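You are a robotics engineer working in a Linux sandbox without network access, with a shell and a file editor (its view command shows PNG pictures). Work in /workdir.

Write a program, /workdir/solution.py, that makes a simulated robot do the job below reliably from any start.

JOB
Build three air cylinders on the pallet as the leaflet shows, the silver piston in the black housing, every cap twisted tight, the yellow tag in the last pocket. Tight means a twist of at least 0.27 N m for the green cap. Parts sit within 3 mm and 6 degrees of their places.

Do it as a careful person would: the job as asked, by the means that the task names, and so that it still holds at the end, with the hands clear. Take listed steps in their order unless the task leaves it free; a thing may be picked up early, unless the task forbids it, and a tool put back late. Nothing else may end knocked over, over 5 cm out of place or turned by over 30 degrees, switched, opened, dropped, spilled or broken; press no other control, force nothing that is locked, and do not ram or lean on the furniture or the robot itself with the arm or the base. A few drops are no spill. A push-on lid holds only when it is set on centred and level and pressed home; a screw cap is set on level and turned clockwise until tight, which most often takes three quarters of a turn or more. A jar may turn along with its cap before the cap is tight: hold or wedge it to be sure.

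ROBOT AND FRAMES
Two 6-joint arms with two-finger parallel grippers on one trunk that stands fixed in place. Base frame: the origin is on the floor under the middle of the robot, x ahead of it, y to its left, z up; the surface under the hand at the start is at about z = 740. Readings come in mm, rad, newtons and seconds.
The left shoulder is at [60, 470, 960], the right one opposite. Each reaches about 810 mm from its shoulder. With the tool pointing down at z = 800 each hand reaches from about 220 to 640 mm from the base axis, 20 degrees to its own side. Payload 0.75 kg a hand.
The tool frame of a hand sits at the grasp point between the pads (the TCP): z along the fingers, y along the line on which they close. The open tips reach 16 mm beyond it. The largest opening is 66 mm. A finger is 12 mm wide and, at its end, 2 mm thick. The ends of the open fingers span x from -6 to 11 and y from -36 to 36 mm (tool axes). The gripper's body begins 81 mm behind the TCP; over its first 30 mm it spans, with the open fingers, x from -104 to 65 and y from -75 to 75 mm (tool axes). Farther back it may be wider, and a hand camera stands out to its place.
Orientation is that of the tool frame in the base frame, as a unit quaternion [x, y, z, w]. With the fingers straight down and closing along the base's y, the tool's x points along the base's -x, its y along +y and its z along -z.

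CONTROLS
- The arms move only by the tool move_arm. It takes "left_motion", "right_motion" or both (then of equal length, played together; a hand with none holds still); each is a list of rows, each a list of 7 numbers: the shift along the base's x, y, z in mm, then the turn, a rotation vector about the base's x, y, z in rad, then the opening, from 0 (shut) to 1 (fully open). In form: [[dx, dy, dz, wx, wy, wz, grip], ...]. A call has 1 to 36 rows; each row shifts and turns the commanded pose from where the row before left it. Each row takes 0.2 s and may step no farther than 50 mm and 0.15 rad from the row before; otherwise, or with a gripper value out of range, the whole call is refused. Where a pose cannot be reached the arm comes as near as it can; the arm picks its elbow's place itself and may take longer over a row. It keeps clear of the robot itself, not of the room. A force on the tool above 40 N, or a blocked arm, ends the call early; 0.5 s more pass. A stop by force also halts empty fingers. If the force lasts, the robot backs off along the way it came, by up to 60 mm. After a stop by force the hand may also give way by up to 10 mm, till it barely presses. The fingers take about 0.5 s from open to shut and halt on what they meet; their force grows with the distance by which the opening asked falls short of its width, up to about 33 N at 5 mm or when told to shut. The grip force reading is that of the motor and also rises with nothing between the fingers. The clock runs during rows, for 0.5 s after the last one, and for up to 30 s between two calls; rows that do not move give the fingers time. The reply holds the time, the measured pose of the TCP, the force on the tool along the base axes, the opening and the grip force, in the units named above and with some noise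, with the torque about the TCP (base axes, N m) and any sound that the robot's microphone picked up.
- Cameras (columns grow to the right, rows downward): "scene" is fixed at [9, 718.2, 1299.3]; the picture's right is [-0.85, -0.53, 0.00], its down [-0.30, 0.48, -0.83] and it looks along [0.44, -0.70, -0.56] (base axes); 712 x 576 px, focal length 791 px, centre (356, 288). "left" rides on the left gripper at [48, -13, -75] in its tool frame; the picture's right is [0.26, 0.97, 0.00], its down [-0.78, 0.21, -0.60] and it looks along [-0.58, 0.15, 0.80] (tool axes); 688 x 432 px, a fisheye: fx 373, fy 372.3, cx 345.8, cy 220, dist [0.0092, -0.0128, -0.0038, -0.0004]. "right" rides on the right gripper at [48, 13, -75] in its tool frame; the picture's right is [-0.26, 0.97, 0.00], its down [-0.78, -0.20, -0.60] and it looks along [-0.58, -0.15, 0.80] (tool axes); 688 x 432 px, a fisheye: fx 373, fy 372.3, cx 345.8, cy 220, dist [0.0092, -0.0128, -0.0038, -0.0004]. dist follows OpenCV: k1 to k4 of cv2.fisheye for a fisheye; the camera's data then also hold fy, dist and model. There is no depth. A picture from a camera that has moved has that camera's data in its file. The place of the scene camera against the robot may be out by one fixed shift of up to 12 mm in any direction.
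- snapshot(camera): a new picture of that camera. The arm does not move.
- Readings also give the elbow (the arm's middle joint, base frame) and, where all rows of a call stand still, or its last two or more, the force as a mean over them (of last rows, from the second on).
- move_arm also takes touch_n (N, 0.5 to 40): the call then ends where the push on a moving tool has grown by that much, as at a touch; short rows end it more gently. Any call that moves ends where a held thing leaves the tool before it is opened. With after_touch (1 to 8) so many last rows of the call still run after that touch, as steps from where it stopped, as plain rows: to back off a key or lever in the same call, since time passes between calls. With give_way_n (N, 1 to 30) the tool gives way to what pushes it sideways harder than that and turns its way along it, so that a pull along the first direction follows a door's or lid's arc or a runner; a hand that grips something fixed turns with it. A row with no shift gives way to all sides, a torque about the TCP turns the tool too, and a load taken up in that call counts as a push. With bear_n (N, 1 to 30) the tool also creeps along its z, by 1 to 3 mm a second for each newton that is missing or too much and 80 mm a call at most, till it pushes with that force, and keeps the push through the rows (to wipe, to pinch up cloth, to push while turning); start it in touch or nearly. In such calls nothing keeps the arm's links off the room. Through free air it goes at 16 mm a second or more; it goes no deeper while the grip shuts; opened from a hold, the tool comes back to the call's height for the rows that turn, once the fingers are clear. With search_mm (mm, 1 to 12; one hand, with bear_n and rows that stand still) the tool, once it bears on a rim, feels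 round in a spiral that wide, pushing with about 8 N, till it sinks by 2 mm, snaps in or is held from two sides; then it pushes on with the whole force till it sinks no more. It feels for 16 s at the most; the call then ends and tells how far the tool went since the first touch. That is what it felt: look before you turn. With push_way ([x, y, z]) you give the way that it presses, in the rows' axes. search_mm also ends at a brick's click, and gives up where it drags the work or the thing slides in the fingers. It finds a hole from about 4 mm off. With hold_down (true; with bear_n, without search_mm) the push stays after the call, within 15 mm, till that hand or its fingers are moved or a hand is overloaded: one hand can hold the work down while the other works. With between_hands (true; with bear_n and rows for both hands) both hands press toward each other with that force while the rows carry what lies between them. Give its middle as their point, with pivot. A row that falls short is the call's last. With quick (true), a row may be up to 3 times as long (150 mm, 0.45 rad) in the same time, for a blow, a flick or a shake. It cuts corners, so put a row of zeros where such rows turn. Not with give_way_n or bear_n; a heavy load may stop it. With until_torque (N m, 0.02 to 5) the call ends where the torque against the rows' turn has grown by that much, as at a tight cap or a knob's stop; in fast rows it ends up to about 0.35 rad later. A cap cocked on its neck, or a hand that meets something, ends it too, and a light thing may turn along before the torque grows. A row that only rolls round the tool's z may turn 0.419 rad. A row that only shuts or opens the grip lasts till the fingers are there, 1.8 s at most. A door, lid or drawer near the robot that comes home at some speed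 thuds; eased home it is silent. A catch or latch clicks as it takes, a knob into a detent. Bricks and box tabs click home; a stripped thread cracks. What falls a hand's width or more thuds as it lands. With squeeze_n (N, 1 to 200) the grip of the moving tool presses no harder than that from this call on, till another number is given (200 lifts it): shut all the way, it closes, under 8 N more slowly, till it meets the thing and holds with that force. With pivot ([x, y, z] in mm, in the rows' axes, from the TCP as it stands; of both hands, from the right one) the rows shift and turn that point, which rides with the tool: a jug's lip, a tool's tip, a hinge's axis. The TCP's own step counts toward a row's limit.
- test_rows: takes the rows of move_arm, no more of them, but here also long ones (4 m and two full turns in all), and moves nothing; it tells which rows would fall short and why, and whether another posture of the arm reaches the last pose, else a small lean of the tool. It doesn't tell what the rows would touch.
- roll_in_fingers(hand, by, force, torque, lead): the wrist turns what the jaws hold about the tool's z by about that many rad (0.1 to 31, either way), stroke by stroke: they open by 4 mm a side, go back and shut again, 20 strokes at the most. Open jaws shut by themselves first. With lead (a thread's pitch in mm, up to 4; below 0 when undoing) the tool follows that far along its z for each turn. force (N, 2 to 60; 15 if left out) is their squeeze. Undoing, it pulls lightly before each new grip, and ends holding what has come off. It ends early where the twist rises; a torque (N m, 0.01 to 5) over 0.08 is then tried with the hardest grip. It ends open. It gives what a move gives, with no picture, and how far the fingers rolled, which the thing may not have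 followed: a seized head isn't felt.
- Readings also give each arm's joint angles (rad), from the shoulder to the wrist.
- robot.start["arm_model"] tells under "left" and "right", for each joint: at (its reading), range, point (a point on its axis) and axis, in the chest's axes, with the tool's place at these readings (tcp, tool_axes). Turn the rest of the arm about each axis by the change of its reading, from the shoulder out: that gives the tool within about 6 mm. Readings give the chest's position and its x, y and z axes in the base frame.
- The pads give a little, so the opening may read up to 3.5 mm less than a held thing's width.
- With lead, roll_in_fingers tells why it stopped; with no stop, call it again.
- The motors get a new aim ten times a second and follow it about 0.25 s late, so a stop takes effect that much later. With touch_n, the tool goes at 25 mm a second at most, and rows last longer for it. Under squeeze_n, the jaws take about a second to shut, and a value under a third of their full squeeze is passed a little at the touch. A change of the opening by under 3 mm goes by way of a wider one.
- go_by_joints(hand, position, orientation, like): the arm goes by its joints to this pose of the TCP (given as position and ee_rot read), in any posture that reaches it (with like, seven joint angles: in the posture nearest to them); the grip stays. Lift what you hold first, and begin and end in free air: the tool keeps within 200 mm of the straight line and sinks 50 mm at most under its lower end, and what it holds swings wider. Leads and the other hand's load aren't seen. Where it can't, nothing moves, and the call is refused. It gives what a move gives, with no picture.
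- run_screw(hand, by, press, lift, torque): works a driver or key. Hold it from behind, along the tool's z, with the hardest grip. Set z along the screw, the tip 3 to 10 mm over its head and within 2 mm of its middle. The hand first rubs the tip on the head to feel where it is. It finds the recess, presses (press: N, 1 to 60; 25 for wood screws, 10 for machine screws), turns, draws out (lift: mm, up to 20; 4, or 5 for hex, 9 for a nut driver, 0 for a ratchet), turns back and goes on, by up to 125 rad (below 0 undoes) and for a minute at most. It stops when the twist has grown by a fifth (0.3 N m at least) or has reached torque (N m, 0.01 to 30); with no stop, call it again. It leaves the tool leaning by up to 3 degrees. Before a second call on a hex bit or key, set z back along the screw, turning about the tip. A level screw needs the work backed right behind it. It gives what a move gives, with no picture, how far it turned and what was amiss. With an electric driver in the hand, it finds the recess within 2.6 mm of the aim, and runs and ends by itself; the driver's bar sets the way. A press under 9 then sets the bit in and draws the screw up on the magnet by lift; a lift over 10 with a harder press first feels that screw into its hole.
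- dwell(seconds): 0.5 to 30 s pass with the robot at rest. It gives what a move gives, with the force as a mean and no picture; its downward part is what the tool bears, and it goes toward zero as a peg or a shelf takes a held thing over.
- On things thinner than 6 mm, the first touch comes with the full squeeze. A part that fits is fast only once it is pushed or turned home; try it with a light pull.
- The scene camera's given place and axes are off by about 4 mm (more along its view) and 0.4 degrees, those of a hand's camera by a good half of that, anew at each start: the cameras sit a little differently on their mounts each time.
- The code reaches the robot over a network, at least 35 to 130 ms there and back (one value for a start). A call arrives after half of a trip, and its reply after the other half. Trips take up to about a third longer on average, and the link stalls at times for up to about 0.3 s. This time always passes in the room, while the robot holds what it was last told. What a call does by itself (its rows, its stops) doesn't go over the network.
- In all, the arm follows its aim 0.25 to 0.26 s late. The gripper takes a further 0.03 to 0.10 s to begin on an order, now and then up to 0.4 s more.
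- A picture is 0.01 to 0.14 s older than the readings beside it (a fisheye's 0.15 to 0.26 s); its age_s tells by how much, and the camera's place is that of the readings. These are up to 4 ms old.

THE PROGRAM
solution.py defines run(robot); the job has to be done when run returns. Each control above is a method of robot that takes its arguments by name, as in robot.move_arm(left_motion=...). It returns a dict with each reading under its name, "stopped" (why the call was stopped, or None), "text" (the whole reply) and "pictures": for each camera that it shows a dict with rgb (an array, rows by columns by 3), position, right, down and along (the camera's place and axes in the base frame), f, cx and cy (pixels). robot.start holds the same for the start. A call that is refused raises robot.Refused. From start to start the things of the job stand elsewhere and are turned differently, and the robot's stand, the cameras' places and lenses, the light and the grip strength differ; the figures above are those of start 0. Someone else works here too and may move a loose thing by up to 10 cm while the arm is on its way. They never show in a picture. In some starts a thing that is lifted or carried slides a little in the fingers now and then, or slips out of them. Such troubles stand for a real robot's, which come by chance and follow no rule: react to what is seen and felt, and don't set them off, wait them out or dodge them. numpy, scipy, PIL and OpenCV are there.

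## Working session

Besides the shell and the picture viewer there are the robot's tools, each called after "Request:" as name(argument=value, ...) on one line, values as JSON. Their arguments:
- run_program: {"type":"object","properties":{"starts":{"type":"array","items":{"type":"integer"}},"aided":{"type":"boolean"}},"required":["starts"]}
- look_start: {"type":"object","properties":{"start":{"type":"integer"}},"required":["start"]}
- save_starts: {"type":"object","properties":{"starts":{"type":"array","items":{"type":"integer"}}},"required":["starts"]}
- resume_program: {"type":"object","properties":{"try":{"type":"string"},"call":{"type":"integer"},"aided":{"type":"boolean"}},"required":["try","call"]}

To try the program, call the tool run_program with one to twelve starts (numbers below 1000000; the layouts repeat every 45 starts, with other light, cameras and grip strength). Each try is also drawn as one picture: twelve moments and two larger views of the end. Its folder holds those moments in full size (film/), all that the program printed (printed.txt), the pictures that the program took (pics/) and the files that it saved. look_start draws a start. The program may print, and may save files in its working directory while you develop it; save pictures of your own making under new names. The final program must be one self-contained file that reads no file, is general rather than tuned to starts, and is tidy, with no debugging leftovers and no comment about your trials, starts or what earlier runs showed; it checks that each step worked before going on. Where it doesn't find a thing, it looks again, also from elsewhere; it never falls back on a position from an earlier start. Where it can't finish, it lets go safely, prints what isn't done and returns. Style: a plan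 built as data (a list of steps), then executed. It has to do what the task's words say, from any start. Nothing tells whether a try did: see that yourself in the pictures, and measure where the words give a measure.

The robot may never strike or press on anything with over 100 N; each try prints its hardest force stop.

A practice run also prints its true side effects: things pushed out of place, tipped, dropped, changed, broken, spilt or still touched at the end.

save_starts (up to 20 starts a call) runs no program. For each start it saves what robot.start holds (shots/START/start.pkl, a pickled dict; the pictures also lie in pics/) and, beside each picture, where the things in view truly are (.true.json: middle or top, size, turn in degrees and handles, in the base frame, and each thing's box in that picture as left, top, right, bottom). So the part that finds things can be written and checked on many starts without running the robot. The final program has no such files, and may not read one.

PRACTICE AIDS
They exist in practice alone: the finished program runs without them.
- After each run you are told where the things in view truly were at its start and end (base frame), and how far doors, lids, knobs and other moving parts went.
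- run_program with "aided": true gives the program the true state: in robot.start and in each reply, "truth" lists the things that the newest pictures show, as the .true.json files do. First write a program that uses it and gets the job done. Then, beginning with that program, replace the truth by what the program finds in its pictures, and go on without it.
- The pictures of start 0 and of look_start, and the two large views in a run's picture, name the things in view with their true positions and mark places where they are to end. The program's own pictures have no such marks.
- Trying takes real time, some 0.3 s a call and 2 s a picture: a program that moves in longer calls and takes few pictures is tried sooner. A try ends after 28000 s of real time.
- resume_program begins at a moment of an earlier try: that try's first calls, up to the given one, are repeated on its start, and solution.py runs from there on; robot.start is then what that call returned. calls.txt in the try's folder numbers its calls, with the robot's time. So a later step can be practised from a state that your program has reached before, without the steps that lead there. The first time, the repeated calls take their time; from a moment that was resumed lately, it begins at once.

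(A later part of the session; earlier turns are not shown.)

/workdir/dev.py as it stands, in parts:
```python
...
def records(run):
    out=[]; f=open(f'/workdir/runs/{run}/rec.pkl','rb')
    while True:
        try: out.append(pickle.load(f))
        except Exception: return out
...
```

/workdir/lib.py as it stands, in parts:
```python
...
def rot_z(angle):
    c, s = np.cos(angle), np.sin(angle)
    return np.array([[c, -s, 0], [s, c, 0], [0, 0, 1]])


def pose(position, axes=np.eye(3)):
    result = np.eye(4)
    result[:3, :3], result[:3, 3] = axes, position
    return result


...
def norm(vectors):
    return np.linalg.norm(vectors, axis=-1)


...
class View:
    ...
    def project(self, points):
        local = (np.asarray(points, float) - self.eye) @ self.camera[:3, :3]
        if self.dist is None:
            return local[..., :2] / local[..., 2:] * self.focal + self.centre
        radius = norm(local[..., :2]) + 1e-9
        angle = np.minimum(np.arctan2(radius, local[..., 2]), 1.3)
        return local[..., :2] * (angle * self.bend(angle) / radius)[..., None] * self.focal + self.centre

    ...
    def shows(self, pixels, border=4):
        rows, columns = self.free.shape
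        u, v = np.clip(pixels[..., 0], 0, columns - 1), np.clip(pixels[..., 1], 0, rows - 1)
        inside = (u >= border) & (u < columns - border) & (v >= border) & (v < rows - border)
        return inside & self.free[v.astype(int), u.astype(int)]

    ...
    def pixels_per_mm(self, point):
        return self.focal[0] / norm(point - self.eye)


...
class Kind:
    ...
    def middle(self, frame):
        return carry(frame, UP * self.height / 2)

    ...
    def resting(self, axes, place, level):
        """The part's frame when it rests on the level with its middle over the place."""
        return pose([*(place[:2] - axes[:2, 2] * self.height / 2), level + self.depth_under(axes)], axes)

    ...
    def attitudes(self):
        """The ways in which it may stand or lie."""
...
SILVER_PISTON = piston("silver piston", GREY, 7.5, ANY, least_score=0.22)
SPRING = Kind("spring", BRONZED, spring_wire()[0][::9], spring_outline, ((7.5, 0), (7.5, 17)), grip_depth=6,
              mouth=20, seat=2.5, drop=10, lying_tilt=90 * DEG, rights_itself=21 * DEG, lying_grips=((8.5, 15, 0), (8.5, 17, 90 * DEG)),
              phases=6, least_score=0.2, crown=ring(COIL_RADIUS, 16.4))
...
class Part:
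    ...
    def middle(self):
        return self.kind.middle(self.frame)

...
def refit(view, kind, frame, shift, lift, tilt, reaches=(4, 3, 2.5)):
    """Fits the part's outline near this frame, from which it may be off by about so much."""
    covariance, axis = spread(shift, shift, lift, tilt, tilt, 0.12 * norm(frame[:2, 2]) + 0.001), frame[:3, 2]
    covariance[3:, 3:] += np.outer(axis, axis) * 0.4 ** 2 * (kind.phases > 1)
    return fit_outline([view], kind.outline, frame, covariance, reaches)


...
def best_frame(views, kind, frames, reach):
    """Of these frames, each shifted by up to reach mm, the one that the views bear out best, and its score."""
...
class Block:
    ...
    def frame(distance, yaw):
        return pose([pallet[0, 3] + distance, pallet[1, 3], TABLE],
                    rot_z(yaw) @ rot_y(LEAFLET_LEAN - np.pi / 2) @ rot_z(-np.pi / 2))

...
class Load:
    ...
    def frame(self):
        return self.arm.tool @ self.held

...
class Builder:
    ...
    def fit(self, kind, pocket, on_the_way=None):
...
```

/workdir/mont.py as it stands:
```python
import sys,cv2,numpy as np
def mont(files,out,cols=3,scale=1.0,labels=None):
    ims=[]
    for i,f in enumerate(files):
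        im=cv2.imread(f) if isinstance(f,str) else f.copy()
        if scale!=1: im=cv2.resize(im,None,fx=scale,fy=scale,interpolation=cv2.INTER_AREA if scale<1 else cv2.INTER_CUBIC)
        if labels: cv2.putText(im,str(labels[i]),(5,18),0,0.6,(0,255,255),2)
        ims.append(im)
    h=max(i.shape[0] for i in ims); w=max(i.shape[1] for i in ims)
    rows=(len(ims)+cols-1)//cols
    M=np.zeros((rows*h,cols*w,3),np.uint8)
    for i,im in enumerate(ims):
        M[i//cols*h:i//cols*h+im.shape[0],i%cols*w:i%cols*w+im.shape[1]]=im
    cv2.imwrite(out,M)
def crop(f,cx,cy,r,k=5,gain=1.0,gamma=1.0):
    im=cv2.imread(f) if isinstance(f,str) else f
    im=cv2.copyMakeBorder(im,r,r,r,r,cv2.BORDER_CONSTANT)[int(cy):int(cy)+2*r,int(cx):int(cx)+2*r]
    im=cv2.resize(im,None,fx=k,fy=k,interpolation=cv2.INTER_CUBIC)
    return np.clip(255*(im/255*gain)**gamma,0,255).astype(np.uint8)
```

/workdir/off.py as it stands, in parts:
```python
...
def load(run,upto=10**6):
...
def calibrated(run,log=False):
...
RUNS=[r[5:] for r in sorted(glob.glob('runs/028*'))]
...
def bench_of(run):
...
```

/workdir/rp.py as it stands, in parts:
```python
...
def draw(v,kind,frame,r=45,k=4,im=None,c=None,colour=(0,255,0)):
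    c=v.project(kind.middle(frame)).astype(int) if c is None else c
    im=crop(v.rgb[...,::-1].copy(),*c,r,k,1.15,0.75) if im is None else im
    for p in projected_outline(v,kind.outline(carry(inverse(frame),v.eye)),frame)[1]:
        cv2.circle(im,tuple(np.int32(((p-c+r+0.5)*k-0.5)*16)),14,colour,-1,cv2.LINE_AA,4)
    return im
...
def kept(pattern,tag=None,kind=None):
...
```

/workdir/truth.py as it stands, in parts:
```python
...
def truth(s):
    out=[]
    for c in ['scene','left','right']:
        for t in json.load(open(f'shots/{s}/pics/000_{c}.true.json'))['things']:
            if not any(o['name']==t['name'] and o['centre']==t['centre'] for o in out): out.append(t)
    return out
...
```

View /workdir/v/a.png

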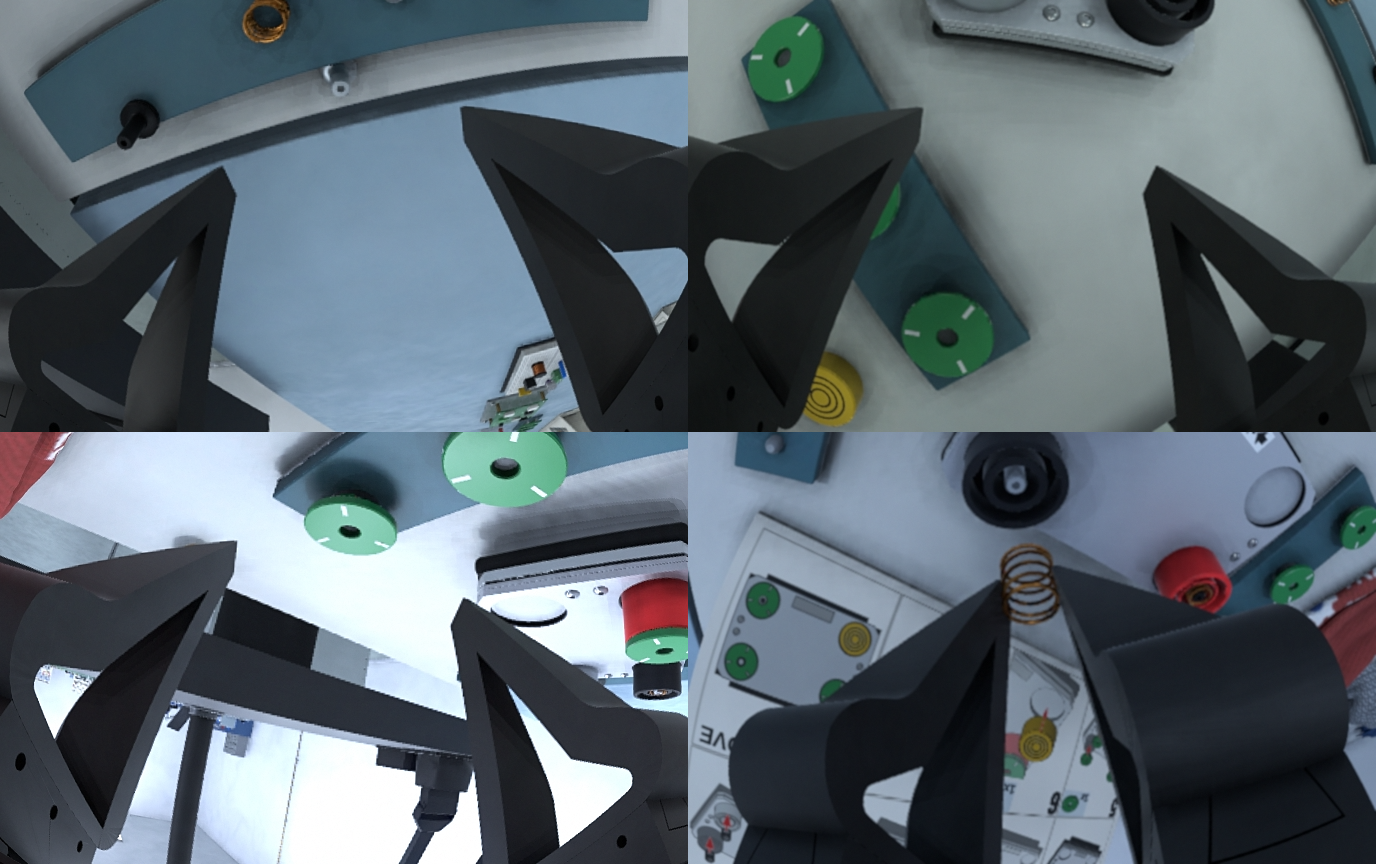

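```bash
cd /workdir && ls runs | tr '\n' ' '; echo; for r in runs/*; do [ -f $r/kept.pkl ] && echo -n "$(basename $r) "; done; echo; cat off.py; cat truth.py; cat exp28.py | head -40
```

```text
004_start0 005_start11 005_start56 006_start11 007_start11 008_start0 008_start11 008_start56 009_start0 009_start11 010_start11 011_start11 012_start11 013_start101 013_start11 013_start146 013_start56 014_start101 014_start11 014_start146 014_start191 014_start236 014_start56 015_start101 015_start11 015_start56 016_start101 016_start11 016_start146 016_start191 016_start236 016_start56 017_start101 017_start11 017_start146 017_start191 017_start236 017_start56 018_start11 019_start11 020_start11 021_start11 022_start11 023_start11 024_start11 025_start11 026_start11 027_start0 027_start12 027_start19 027_start2 027_start25 027_start27 027_start4 027_start5 027_start6 027_start9 028_start1 028_start10 028_start16 028_start20 028_start26 028_start29 028_start35 028_start38 028_start4 028_start42 028_start43 028_start5 029_start11 029_start2 030_start11 031_start11 032_start11 032_start2 032_start6 033_start11 033_start2 034_start2 035_start11 035_start2 035_start6 035_start9 
032_start11 032_start2 032_start6 033_start11 033_start2 035_start11 035_start2 035_start6 035_start9 
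"""offline helpers: views of a recorded run"""
from lib import *; import dev; from mont import *
np.set_printoptions(precision=2,suppress=True,linewidth=200)
class Fake:
    def __init__(s,start): s.start=start
    def snapshot(s,camera): return s.next
def load(run,upto=10**6):
    R=dev.records(run)[:upto]; rb=Fake(dev.unpack(R[0][2])); L,Rt=Arm(rb,'left'),Arm(rb,'right'); L.other,Rt.other=Rt,L; A={'left':L,'right':Rt}; views=[]; T=[]
    def add(ts):
        for t in ts:
            if not any(o['name']==t['name'] and np.linalg.norm(np.subtract(o['centre'],t['centre']))<4 for o in T): T.append(t)
    add(rb.start.get('truth',[]))
    for n,(name,k,r) in enumerate(R):
        if 'left_position' in r: L.take_reading(r); Rt.take_reading(r)
        if name=='snapshot':
            add(r.get('truth',[]))
            if k['camera']!='scene': rb.next=dev.unpack(r); v=A[k['camera']].look(); v.n=n; v.truth=r.get('truth'); views.append(v)
    return L,Rt,views,T
import os,pickle,glob
def calibrated(run,log=False):
    L,R,V,T=load(run); n=10 if run>'028' else 8; cal=Calibration([L,R])
    for a in(L,R): a.find_fingers([v for v in V[:n] if v.arm is a])
    for v in V[n:]: v.arm.place(v); v.arm.hide_fingers(v)
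    f='v/cal_%s.pkl'%run
    if os.path.exists(f) and not log:
        cams,cal.state=pickle.load(open(f,'rb'))
        for v,c in zip(V,cams): v.camera=c
        return cal,V,T
    cal.set_pallet(spot_pallet(V[:n],18)[1],15,5*DEG); rims=pallet_outline(POCKETS)[:160]; out=[]
    for v in (V[n:n+4] if n==10 else V[:n]):
        cal.follow(v); s,st=spot_pallet([v],4,cal.pallet); fit=cal.learn(v,rims,start=st) if s>1.5 else None; out.append(fit and fit.matched)
    for v in V: v.arm.place(v)
    a,b=print_on_label(V[:n+4],cal.pallet),print_on_label(V[:n+4],cal.pallet@pose([0,0,0],rot_z(np.pi)))
    if b>a: cal.state[2]+=np.pi
    for v in V[:n]: cal.follow(v); fit=cal.learn(v,pallet_outline(POCKETS)); out.append(fit and fit.matched)
    for k in cal.slots.values(): cal.state[k[12:]]=0
    for arm in(L,R): arm.errors=cal.errors(arm,cal.state)
    for v in V: v.arm.place(v)
    p=[t for t in T if 'pallet' in t['name']][0]
    if log: print(run,'%.2f %.2f'%(a,b),cal.state[:2]-p['centre'][:2],'%.1f'%wrap(cal.state[2]/DEG-p['yaw'],360),out)
    pickle.dump(([v.camera for v in V],cal.state),open(f,'wb'))
    return cal,V,T
RUNS=[r[5:] for r in sorted(glob.glob('runs/028*'))]
def target_of(v):
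    tip=carry(v.camera@inverse(v.arm.mount),TIP)
    c=[t for t in v.truth if t['name'].split()[-1] in('piston','spring','housing','tag','cap')]
    return min(c,key=lambda t:norm(tip[:2]-t['centre'][:2]))
KINDS={k.name:k for k in(RED_HOUSING,BLACK_HOUSING,SILVER_HOUSING,BLACK_PISTON,SILVER_PISTON,CAP)}; KINDS['bronze spring']=SPRING; KINDS['yellow data tag']=TAG
def closeups():
    for run in RUNS:
        cal,V,T=calibrated(run)
        for v in V[14:]:
            t=target_of(v); c=np.array(t['centre'],float)
            if v.shows(v.project(c),25): yield run,v,t,c,KINDS[t['name']],(761 if 'cap' in t['name'] else 754 if c[2]>758 else 740)
def draw(v,kind,frame,r=45,k=4):
    c=v.project(kind.middle(frame)).astype(int); im=crop(v.rgb[...,::-1].copy(),*c,r,k)
    for p in projected_outline(v,kind.outline(carry(inverse(frame),v.eye)),frame)[1]:
        cv2.circle(im,tuple(np.int32(((p-c+r+0.5)*k-0.5)*16)),12,(0,255,0),-1,cv2.LINE_AA,4)
    return im
ALL=[RED_HOUSING,BLACK_HOUSING,SILVER_HOUSING,BLACK_PISTON,BLACK_PISTON,SILVER_PISTON,SPRING,SPRING,SPRING,CAP,CAP,CAP,TAG]
def bench_of(run):
    f='v/bench_%s.pkl'%run
    cal,V,T=calibrated(run); b=Bench(cal.arms[0].robot,ALL); b.calibration=cal; b.arms=cal.arms; views=V[:14]
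    if os.path.exists(f): b.leaflet,b.holders,b.cloth=pickle.load(open(f,'rb'))
    else: b.leaflet=find_leaflet(views,b.pallet)
    for v in views: v.hide(carry(b.leaflet,box_corners((-320,320),(0,297),(0,1))),2)
    if not os.path.exists(f): b.holders,b.cloth=find_holders(views),find_cloth(views); pickle.dump((b.leaflet,b.holders,b.cloth),open(f,'wb'))
    return b,V,T
import json,pickle,numpy as np
def truth(s):
    out=[]
    for c in ['scene','left','right']:
        for t in json.load(open(f'shots/{s}/pics/000_{c}.true.json'))['things']:
            if not any(o['name']==t['name'] and o['centre']==t['centre'] for o in out): out.append(t)
    return out
def start(s): return pickle.load(open(f'shots/{s}/start.pkl','rb'))
import sys,time; sys.path.insert(0,'/workdir')
import dev; from dev import log
SURVEY={'left':[(250,280,-15,-10),(380,280,-5,-10),(500,220,-45,-5),(400,100,-10,-10),(250,110,5,-10)],
    'right':[(250,-210,15,-10),(380,-210,5,-10),(500,-150,45,-5),(400,-40,10,-10),(250,-50,-5,-10)]}
def raised(arm,tool,height):
    tool=shifted(tool,UP*max(0,height-carry(tool,TIP)[2]))
    for _ in range(20):
        if arm.backward(tool)[2]>JOINT_LOW[2]: break
        tool=shifted(tool,-5*rot_z(arm.bearing(tool[:3,3]))[:,0])
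    return tool
def travel(arm,goal,height=850,rest=1):
    a,b=raised(arm,arm.tool,height),raised(arm,goal,height)
    path=arm.joints_along([a],40); end=arm.as_read(b); path+=arm.swing(path[-1],arm.backward(end))
    if norm(b[:3,3]-goal[:3,3])>1: path+=[arm.backward(x) for x in stretch(end,arm.as_read(goal),35)]
    arm.follow(path,rest)
def vantage(arm,sample_view,pallet,swing):
    probe=copy.copy(sample_view); pts=carry(pallet,pallet_outline(POCKETS)[:,0]); c=pallet[:3,3]; best=(-1,None)
    h=arm.bearing(c)+swing
    for back,z,lean in itertools.product(range(20,260,20),(870,900),(-10,0,10,20)):
        t=pose([*(c-back*rot_z(h)[:,0])[:2],z],tool_axes(h,lean*DEG))
        if not arm.reaches(t) or arm.backward(t)[4]<0.45 or t[0,3]<235: continue
        probe.camera=t@arm.mount; s=probe.shows(probe.project(pts),25).mean()*(probe.eye[2]-c[2])/norm(probe.eye-c)**1.5
        if s>best[0]: best=(s,t)
    return best[1]
def run(robot):
    t0=time.time(); robot=dev.Rec(robot); L,R=Arm(robot,'left'),Arm(robot,'right'); L.other,R.other=R,L; cal=Calibration([L,R])
    T=[]
    def add():
        for t in robot.truth:
            if not any(o['name']==t['name'] and norm(np.subtract(o['centre'],t['centre']))<4 for o in T): T.append(t)
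    def park(a): travel(a,pose([270,400*a.side,1010],tool_axes(-15*a.side*DEG,0)),rest=0)
    add(); V=[]
    for a in(L,R): a.grip=1.0; park(a)
    for a in(R,L):
        for x,y,h,l in SURVEY[a.name]: travel(a,pose([x,y,940],tool_axes(h*DEG,l*DEG))); V.append(a.look()); add()
        a.find_fingers(V[-5:]); park(a)
    s,f=max((spot_pallet(v) for v in V),key=lambda x:x[0]); cal.set_pallet(f,25,6*DEG); log('spot',s,f[:2,3])
    rims=pallet_outline(POCKETS)[:160]
    for a in(R,L):
        for sw in(25,-25):
```

```bash
cd /workdir && cat > t.py <<'E'
from rp import *
ims=[];lab=[]
for v in kept('*',['held'],['spring']):
    f=v.k['frame']; fit=refit(v,SPRING,f,1.2,0.2,0.025,(8,5,3,2.5))
    alts=[refit(v,SPRING,f@pose([0,0,0],rot_z(k*np.pi/3)),1.2,0.2,0.025,(8,5,3,2.5)) for k in range(6)]
    b=max(alts,key=lambda a:a.matched)
    print(v.run,v.n,fit.matched,fit.shown,[a.matched for a in alts],b.frame[:3,3]-fit.frame[:3,3])
    if v.run=='035_start9' and v.n in(244,252,259) or len(ims)<0:
        ims+= [draw(v,SPRING,fit.frame,55,4),draw(v,SPRING,b.frame,55,4)]
mont(ims,'v/a.png',3)
E
python t.py
```

```text
032_start2 300 18 27 [18, 16, 21, 16, 18, 20] [0.05 0.03 0.  ]
032_start2 324 47 83 [47, 38, 43, 46, 40, 38] [0. 0. 0.]
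032_start2 349 37 44 [37, 39, 33, 35, 35, 37] [ 0.01  0.06 -0.02]
032_start2 356 26 41 [26, 23, 25, 29, 32, 31] [ 0.04 -0.13 -0.  ]
032_start2 368 27 40 [27, 27, 27, 30, 29, 25] [-0.01 -0.01 -0.  ]
032_start2 373 28 41 [28, 26, 24, 26, 26, 25] [0. 0. 0.]
032_start2 381 27 40 [27, 27, 24, 26, 26, 25] [0. 0. 0.]
032_start2 387 24 41 [24, 27, 21, 22, 26, 26] [-0.1   0.33  0.01]
033_start2 222 16 25 [16, 17, 17, 17, 19, 18] [-0.02 -0.04  0.  ]
033_start2 244 47 91 [47, 46, 35, 52, 58, 56] [-0.73 -0.9  -0.12]
033_start2 255 39 91 [39, 42, 30, 45, 57, 53] [-0.78 -1.02 -0.12]
033_start2 277 40 44 [40, 39, 38, 40, 38, 34] [0. 0. 0.]
035_start11 201 23 35 [23, 19, 20, 22, 21, 20] [0. 0. 0.]
035_start11 228 58 92 [58, 53, 52, 21, 50, 60] [-0.32  0.31  0.07]
035_start11 237 61 95 [61, 55, 39, 32, 48, 59] [0. 0. 0.]
035_start11 268 56 93 [56, 56, 39, 26, 42, 58] [ 0.05 -0.29 -0.11]
035_start2 236 19 29 [19, 23, 22, 20, 23, 19] [ 0.1  -0.01 -0.  ]
035_start2 259 53 91 [53, 37, 38, 22, 51, 53] [0. 0. 0.]
035_start2 270 46 91 [46, 36, 31, 48, 55, 49] [-0.38 -0.4  -0.04]
035_start2 276 49 91 [49, 48, 41, 50, 56, 52] [-0.51 -0.44 -0.08]
035_start2 288 42 93 [42, 41, 34, 40, 48, 53] [-0.37 -0.23 -0.01]
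035_start2 316 37 43 [37, 37, 40, 40, 40, 37] [-0.01  0.02 -0.01]
035_start9 219 21 40 [21, 21, 23, 27, 18, 17] [-0.07 -0.11 -0.01]
035_start9 244 21 69 [21, 35, 36, 34, 28, 22] [1.19 0.68 0.04]
035_start9 252 20 72 [20, 32, 37, 42, 16, 22] [1.56 1.08 0.09]
035_start9 259 24 72 [24, 27, 33, 13, 14, 18] [1.33 0.62 0.06]
035_start9 265 20 72 [20, 30, 32, 14, 13, 21] [1.16 0.7  0.07]
035_start9 272 22 72 [22, 31, 30, 11, 12, 21] [0.5  0.3  0.03]
035_start9 280 24 71 [24, 29, 21, 9, 11, 18] [ 0.63 -0.03  0.01]
035_start9 298 33 85 [33, 27, 17, 36, 51, 42] [-0.17 -0.04 -0.06]
035_start9 321 37 67 [37, 33, 38, 42, 42, 23] [1.31 0.67 0.02]
035_start9 327 43 68 [43, 35, 50, 48, 37, 36] [1.08 0.5  0.02]
```

View /workdir/v/a.png

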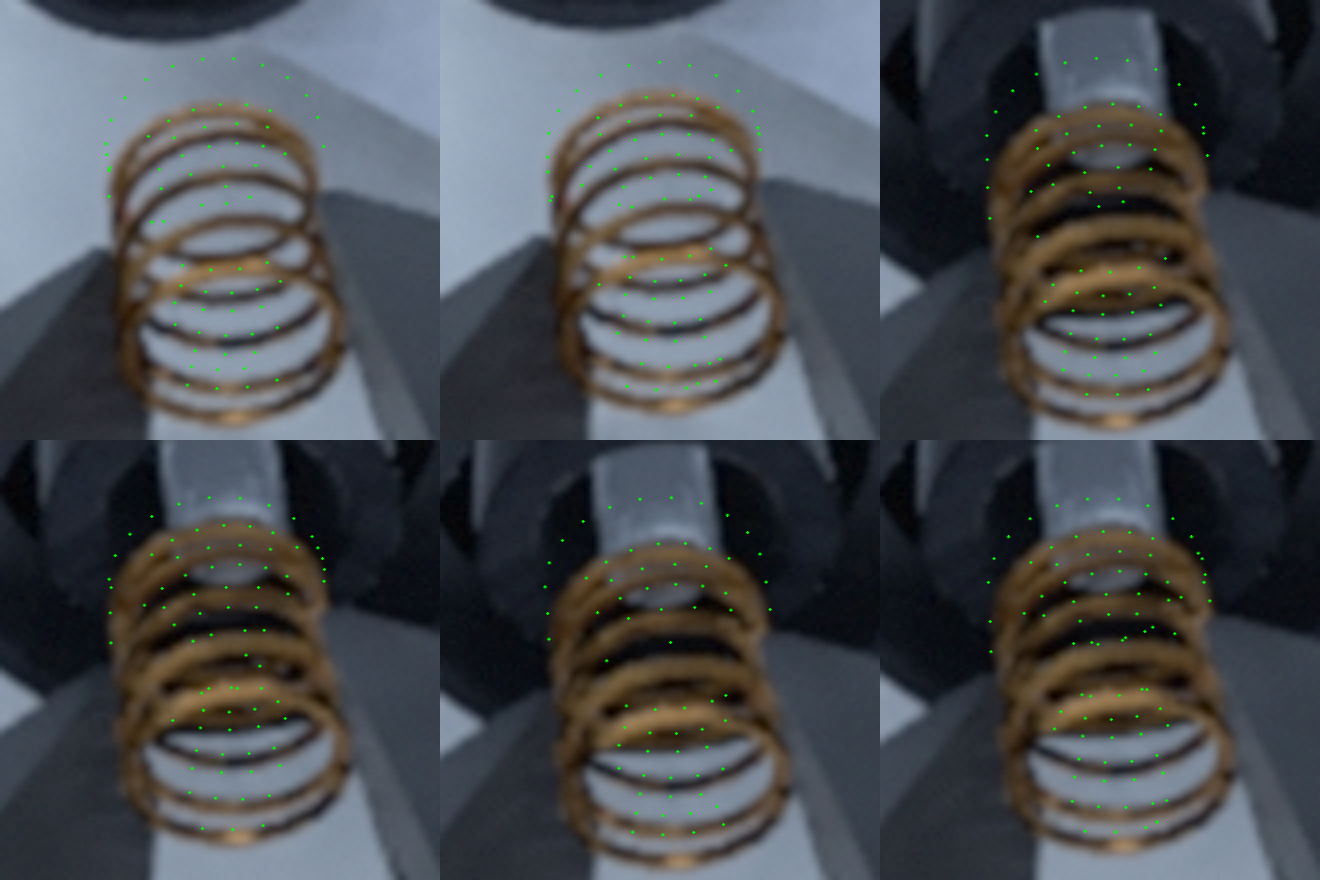

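```bash
cd /workdir && cat > t.py <<'E'
from off import *
import rp
ims=[];lab=[]
for run in RUNS:
    cal,V,T=calibrated(run)
    t=[t for t in T if t['name']=='silver piston'][0]; c=np.array(t['centre'],float)
    vs=[v for v in V if v.shows(v.project(c),12) and any(o['name']=='silver piston' and norm(o['centre']-c)<3 for o in v.truth)]
    sv=sorted([v for v in vs if any(v is w for w in V[:14])],key=lambda v:norm(v.eye-c))[:3]; cl=sorted([v for v in vs if any(v is w for w in V[14:])],key=lambda v:norm(v.eye-c))[:2]
    row=[]
    for v in (sv+[None]*3)[:3]+(cl+[None]*2)[:2]:
        if v is None: ims.append(np.zeros((120,120,3),np.uint8)); lab.append(''); continue
        r=int(24*v.pixels_per_mm(c)); im=crop(v.rgb[...,::-1].copy(),*v.project(c).astype(int),r,1); ims.append(cv2.resize(im,(140,140),interpolation=cv2.INTER_CUBIC)); lab.append('%d'%norm(v.eye-c))
mont(ims,'v/a.png',10,labels=lab)
E
python t.py
```

```text
(no output)
```

View /workdir/v/a.png

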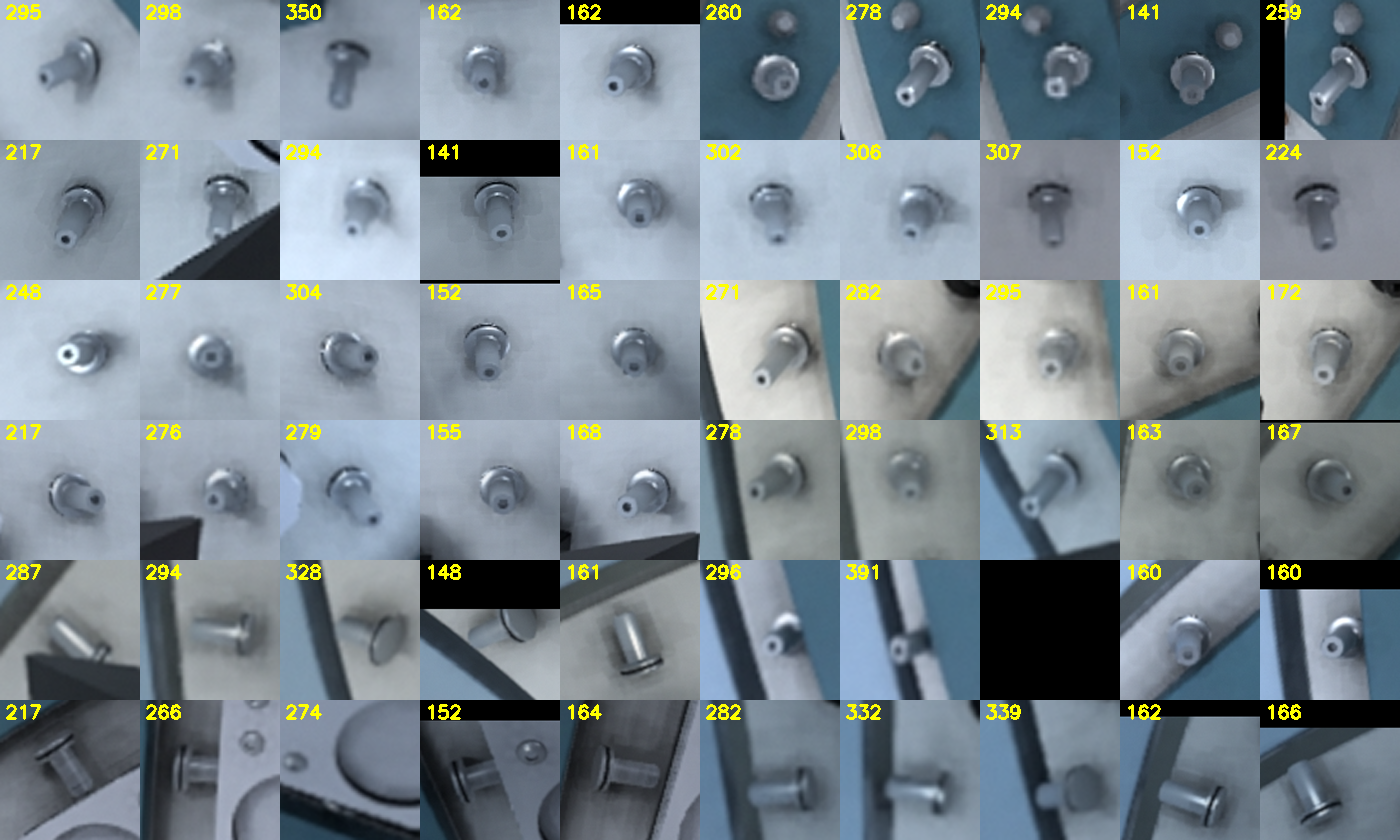

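```bash
cd /workdir && cat > ds.py <<'E'
"""dataset of surveys with truth"""
from off import *
import rp, pickle, os
def surveys():
    runs=RUNS+[r[5:] for r in sorted(glob.glob('runs/03[2-9]*')+glob.glob('runs/0[4-9]*')) if os.path.exists(r+'/kept.pkl')]
    return runs
def get(run):
    b,V,T=bench_of(run); return b,V,T
E
cat > t.py <<'E'
from ds import *
import time
for run in surveys():
    t0=time.time()
    try:
        R=dev.records(run)[:40]
    except Exception as e: print(run,e); continue
    print(run,''.join(n[0] for n,k,r in R),'%.1f'%(time.time()-t0))
E
python t.py; du -sh runs/035_start2/*
```

```text
028_start1 smmmsmsmsmsmsmmsmsmsmsmsmmsmsmmsmsmmsmsm 0.0
028_start10 smmmsmsmsmsmsmmsmsmsmsmsmmsmsmmsmsmmsmsm 0.0
028_start16 smmmsmsmsmsmsmmsmsmsmsmsmmsmsmmsmsmmsmsm 0.0
028_start20 smmmsmsmsmsmsmmsmsmsmsmsmmsmsmmsmsmmsmsm 0.0
028_start26 smmmsmsmsmsmsmmsmsmsmsmsmmsmsmmsmsmmsmsm 0.0
028_start29 smmmsmsmsmsmsmmsmsmsmsmsmmsmsmmsmsmmsmsm 0.0
028_start35 smmmsmsmsmsmsmmsmsmsmsmsmmsmsmmsmsmmsmsm 0.0
028_start38 smmmsmsmsmsmsmmsmsmsmsmsmmsmsmmsmsmmsmsm 0.0
028_start4 smmmsmsmsmsmsmmsmsmsmsmsmmsmsmmsmsmmsmsm 0.0
028_start42 smmmsmsmsmsmsmmsmsmsmsmsmmsmsmmsmsmmsmsm 0.0
028_start43 smmmsmsmsmsmsmmsmsmsmsmsmmsmsmmsmsmmsmsm 0.0
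028_start5 smmmsmsmsmsmsmmsmsmsmsmsmmsmsmmsmsmmsmsm 0.0
032_start11 smmsmsmsmsmsmmsmsmsmsmsmsmsmmsmsmmsmsmmm 0.1
032_start2 smmsmsmsmsmsmmsmsmsmsmsmsmsmmsmsmmsmsmmm 0.3
032_start6 smmsmsmsmsmsmmsmsmsmsmsmsmsmmsmsmsmsmmmm 0.1
033_start11 smmsmsmsmsmsmmsmsmsmsmsmsmsmmsmsmmsms 0.0
033_start2 smmsmsmsmsmsmmsmsmsmsmsmsmsmmsmsmmsmsmmm 0.3
035_start11 smmsmsmsmsmsmmsmsmsmsmsmsmsmmsmsmmsmsmmm 0.2
035_start2 smmsmsmsmsmsmmsmsmsmsmsmsmsmmsmsmmsmsmmm 0.7
035_start6 smmsmsmsmsmsmmsmsmsmsmsmsmsmmsmsmsmsmsms 0.3
035_start9 smmsmsmsmsmsmmsmsmsmsmsmsmsmmsmsmmsmsmmm 1.1
24K	runs/035_start2/calls.txt
2.4M	runs/035_start2/film
1.2M	runs/035_start2/film.png
36M	runs/035_start2/kept.pkl
36K	runs/035_start2/log.txt
118M	runs/035_start2/pics
4.0K	runs/035_start2/printed.txt
126M	runs/035_start2/rec.pkl
104K	runs/035_start2/solution.py
```

```bash
cd /workdir && cat > t.py <<'E'
from ds import *
K=SILVER_PISTON
rows=[]
for run in surveys():
    if run=='033_start11': continue
    cal,V,T=calibrated(run)
    t=[t for t in T if t['name']=='silver piston'][0]; c=np.array(t['centre'],float); level=754 if c[2]>758 else 740; lying=t.get('tilt',0)>45
    for i,v in enumerate(V[:60]):
        if not(v.shows(v.project(c),12) and any(o['name']=='silver piston' and norm(o['centre']-c)<3 for o in v.truth)) or norm(v.eye-c)>330: continue
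        A=K.attitudes()[1:] if lying else K.attitudes()[:1]
        s,f=best_frame([v],K,[K.resting(a,c,level) for a in A],7)
        f=refit(v,K,f,2,0.2,0.003,(4,3,2.5)).frame
        rows.append((run,i,lying,level,f,copy.copy(v),s))
for r in rows:
    v=r[5]; v.arm=None; v.__dict__.pop('slopes',None); del v.colour
pickle.dump(rows,open('v/sp.pkl','wb')); print(len(rows))
E
python t.py; cat > sp.py <<'E'
from lib import *; import pickle; from mont import *; import rp
np.set_printoptions(precision=2,suppress=True,linewidth=200)
K=SILVER_PISTON
def rows():
    for r in pickle.load(open('v/sp.pkl','rb')):
        v=r[5]; sm=cv2.GaussianBlur(v.rgb.astype(np.float32),(0,0),0.7); v.colour=sm/np.percentile(sm.mean(2),75); yield r
        del v.colour; v.__dict__.pop('slopes',None)
E
cat > t2.py <<'E'
from sp import *
ims=[];lab=[]
for run,i,ly,level,f,v,s in rows():
    if norm(v.eye-f[:3,3])<200:
        ims.append(rp.draw(v,K,f,36,3)); lab.append('%s %.2f'%(run[9:],s))
mont(ims[:42],'v/a.png',7,labels=lab); print(len(ims))
E
python t2.py
```

```text
bash:  8897 Killed                     python t.py
Traceback (most recent call last):
  File "/workdir/t2.py", line 3, in <module>
    for run,i,ly,level,f,v,s in rows():
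                                ~~~~^^
  File "/workdir/sp.py", line 5, in rows
    for r in pickle.load(open('v/sp.pkl','rb')):
                         ~~~~^^^^^^^^^^^^^^^^^
FileNotFoundError: [Errno 2] No such file or directory: 'v/sp.pkl'
```

```bash
cd /workdir && sed -i 's/L,R,V,T=load(run); n=10/L,R,V,T=load(run,200); n=10/' off.py && rm -f v/cal_03* && sed -i 's/rows.append((run,i,lying,level,f,copy.copy(v),s))/w=copy.copy(v); w.arm=None; w.__dict__.pop("slopes",None); del w.colour; rows.append((run,i,lying,level,f,w,s))/; /^for r in rows:/d; /^    v=r\[5\]/d' t.py && python t.py && python t2.py
```

```text
195
55
```

View /workdir/v/a.png

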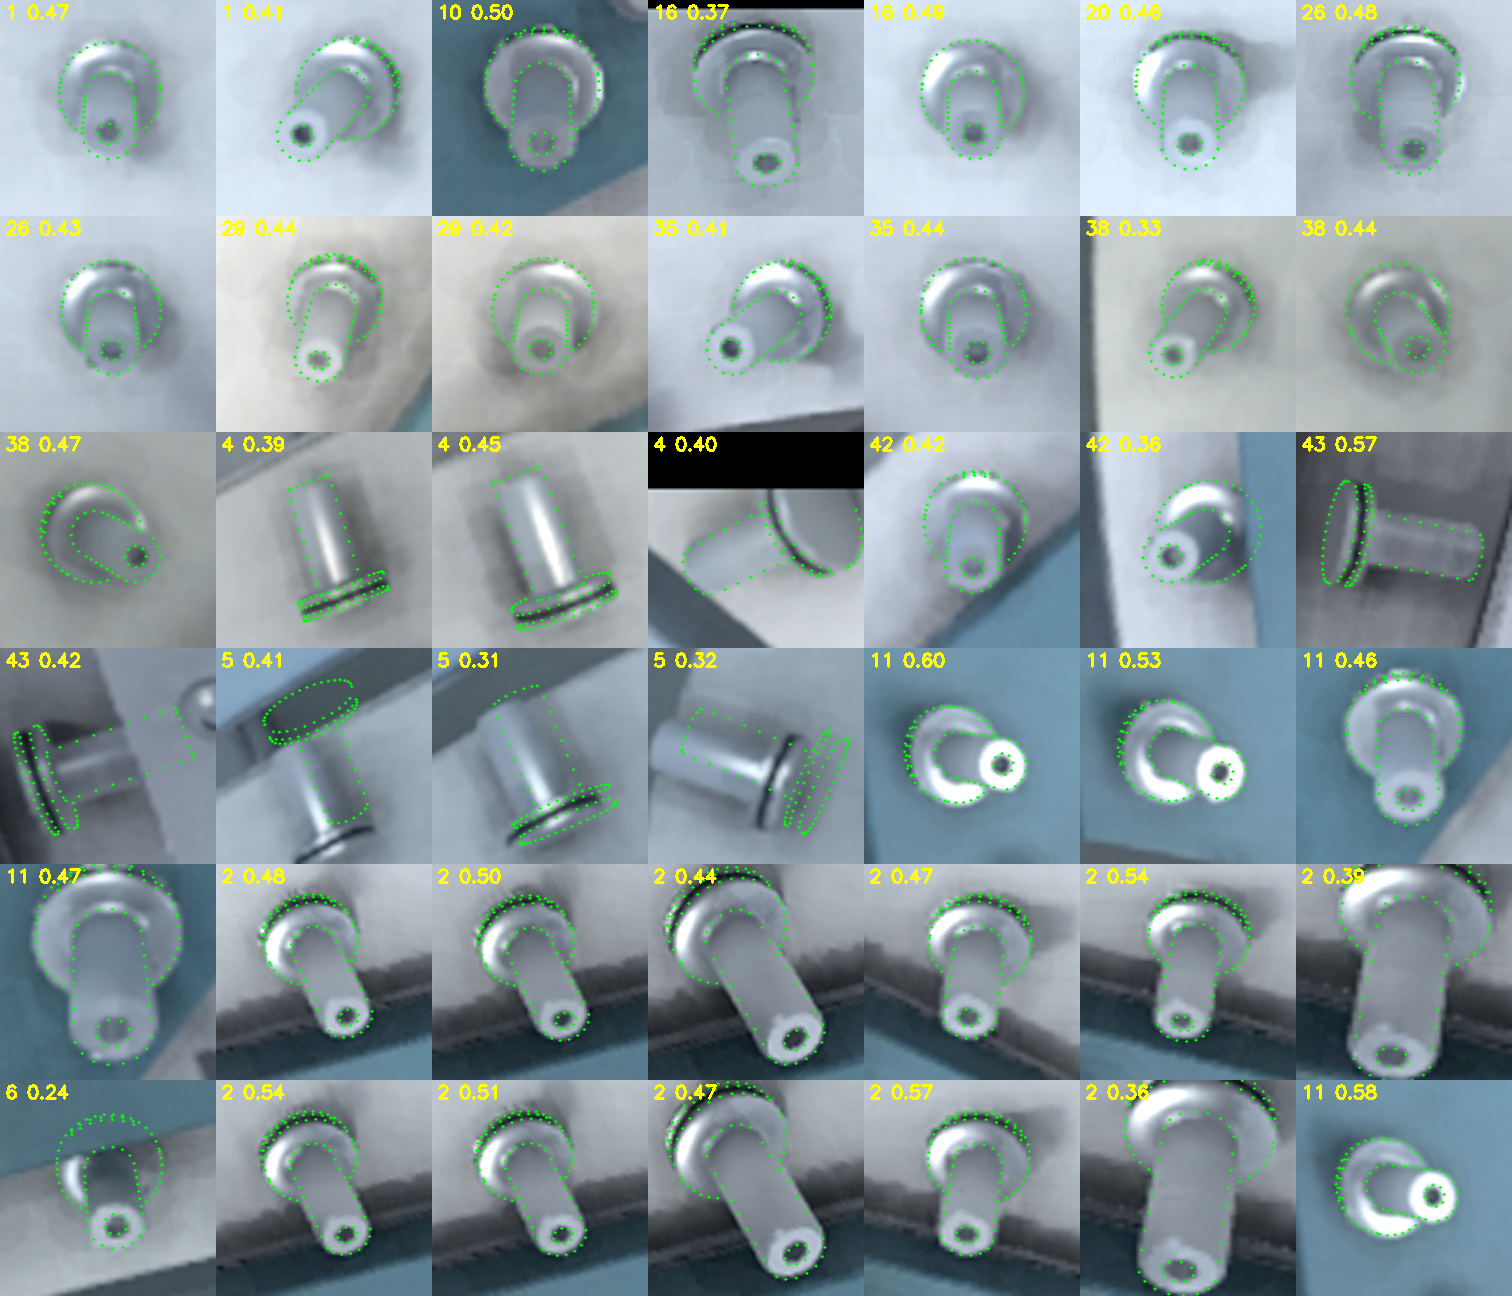

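```bash
cd /workdir && cat > t2.py <<'E'
from sp import *
import truth
for s in range(45):
    try: print(s,[(t['size'],t.get('tilt')) for t in truth.truth(s) if t['name']=='silver piston'],end=' ')
    except Exception as e: print(e)
ims=[];lab=[]
for run,i,ly,level,f,v,s in rows():
    if run in('028_start5','028_start4') and norm(v.eye-f[:3,3])<200:
        ims.append(crop(v.rgb[...,::-1].copy(),*v.project(K.middle(f)).astype(int),50,4,1.2)); lab.append('%s %.2f'%(run[9:],s))
mont(ims[:42],'v/a.png',3,labels=lab); print(len(ims))
E
python t2.py
```

```text
0 [([15.0, 15.0, 21.0], 0)] 1 [([15.0, 15.0, 21.0], 0)] 2 [([15.0, 15.0, 21.0], 0)] 3 [([15.0, 15.0, 21.0], 0)] 4 [([15.0, 15.0, 21.0], 102)] 5 [([15.0, 15.0, 21.0], 102)] 6 [([15.0, 15.0, 21.0], 0)] 7 [([15.0, 15.0, 21.0], 0)] 8 [([15.0, 15.0, 21.0], 0)] 9 [([15.0, 15.0, 21.0], 0)] 10 [([15.0, 15.0, 21.0], 0)] 11 [([15.0, 15.0, 21.0], 0)] 12 [([15.0, 15.0, 21.0], 0)] 13 [([15.0, 15.0, 21.0], 0)] 14 [([15.0, 15.0, 21.0], 0)] 15 [([15.0, 15.0, 21.0], 0)] 16 [([15.0, 15.0, 21.0], 0)] 17 [([15.0, 15.0, 21.0], 0)] 18 [([15.0, 15.0, 21.0], 0)] 19 [([15.0, 15.0, 21.0], 102)] 20 [([15.0, 15.0, 21.0], 0)] 21 [([15.0, 15.0, 21.0], 0)] 22 [([15.0, 15.0, 21.0], 0)] 23 [([15.0, 15.0, 21.0], 0)] 24 [([15.0, 15.0, 21.0], 0)] 25 [([15.0, 15.0, 21.0], 0)] 26 [([15.0, 15.0, 21.0], 0)] 27 [([15.0, 15.0, 21.0], 0)] 28 [([15.0, 15.0, 21.0], 0)] 29 [([15.0, 15.0, 21.0], 0)] 30 [([15.0, 15.0, 21.0], 0)] 31 [([15.0, 15.0, 21.0], 0)] 32 [([15.0, 15.0, 21.0], 0)] 33 [([15.0, 15.0, 21.0], 0)] 34 [([15.0, 15.0, 21.0], 0)] 35 [([15.0, 15.0, 21.0], 0)] 36 [([15.0, 15.0, 21.0], 0)] 37 [([15.0, 15.0, 21.0], 0)] 38 [([15.0, 15.0, 21.0], 0)] 39 [([15.0, 15.0, 21.0], 0)] 40 [([15.0, 15.0, 21.0], 0)] 41 [([15.0, 15.0, 21.0], 0)] 42 [([15.0, 15.0, 21.0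], 0)] 43 [([15.0, 15.0, 21.0], 102)] 44 [([15.0, 15.0, 21.0], 0)] 6
```

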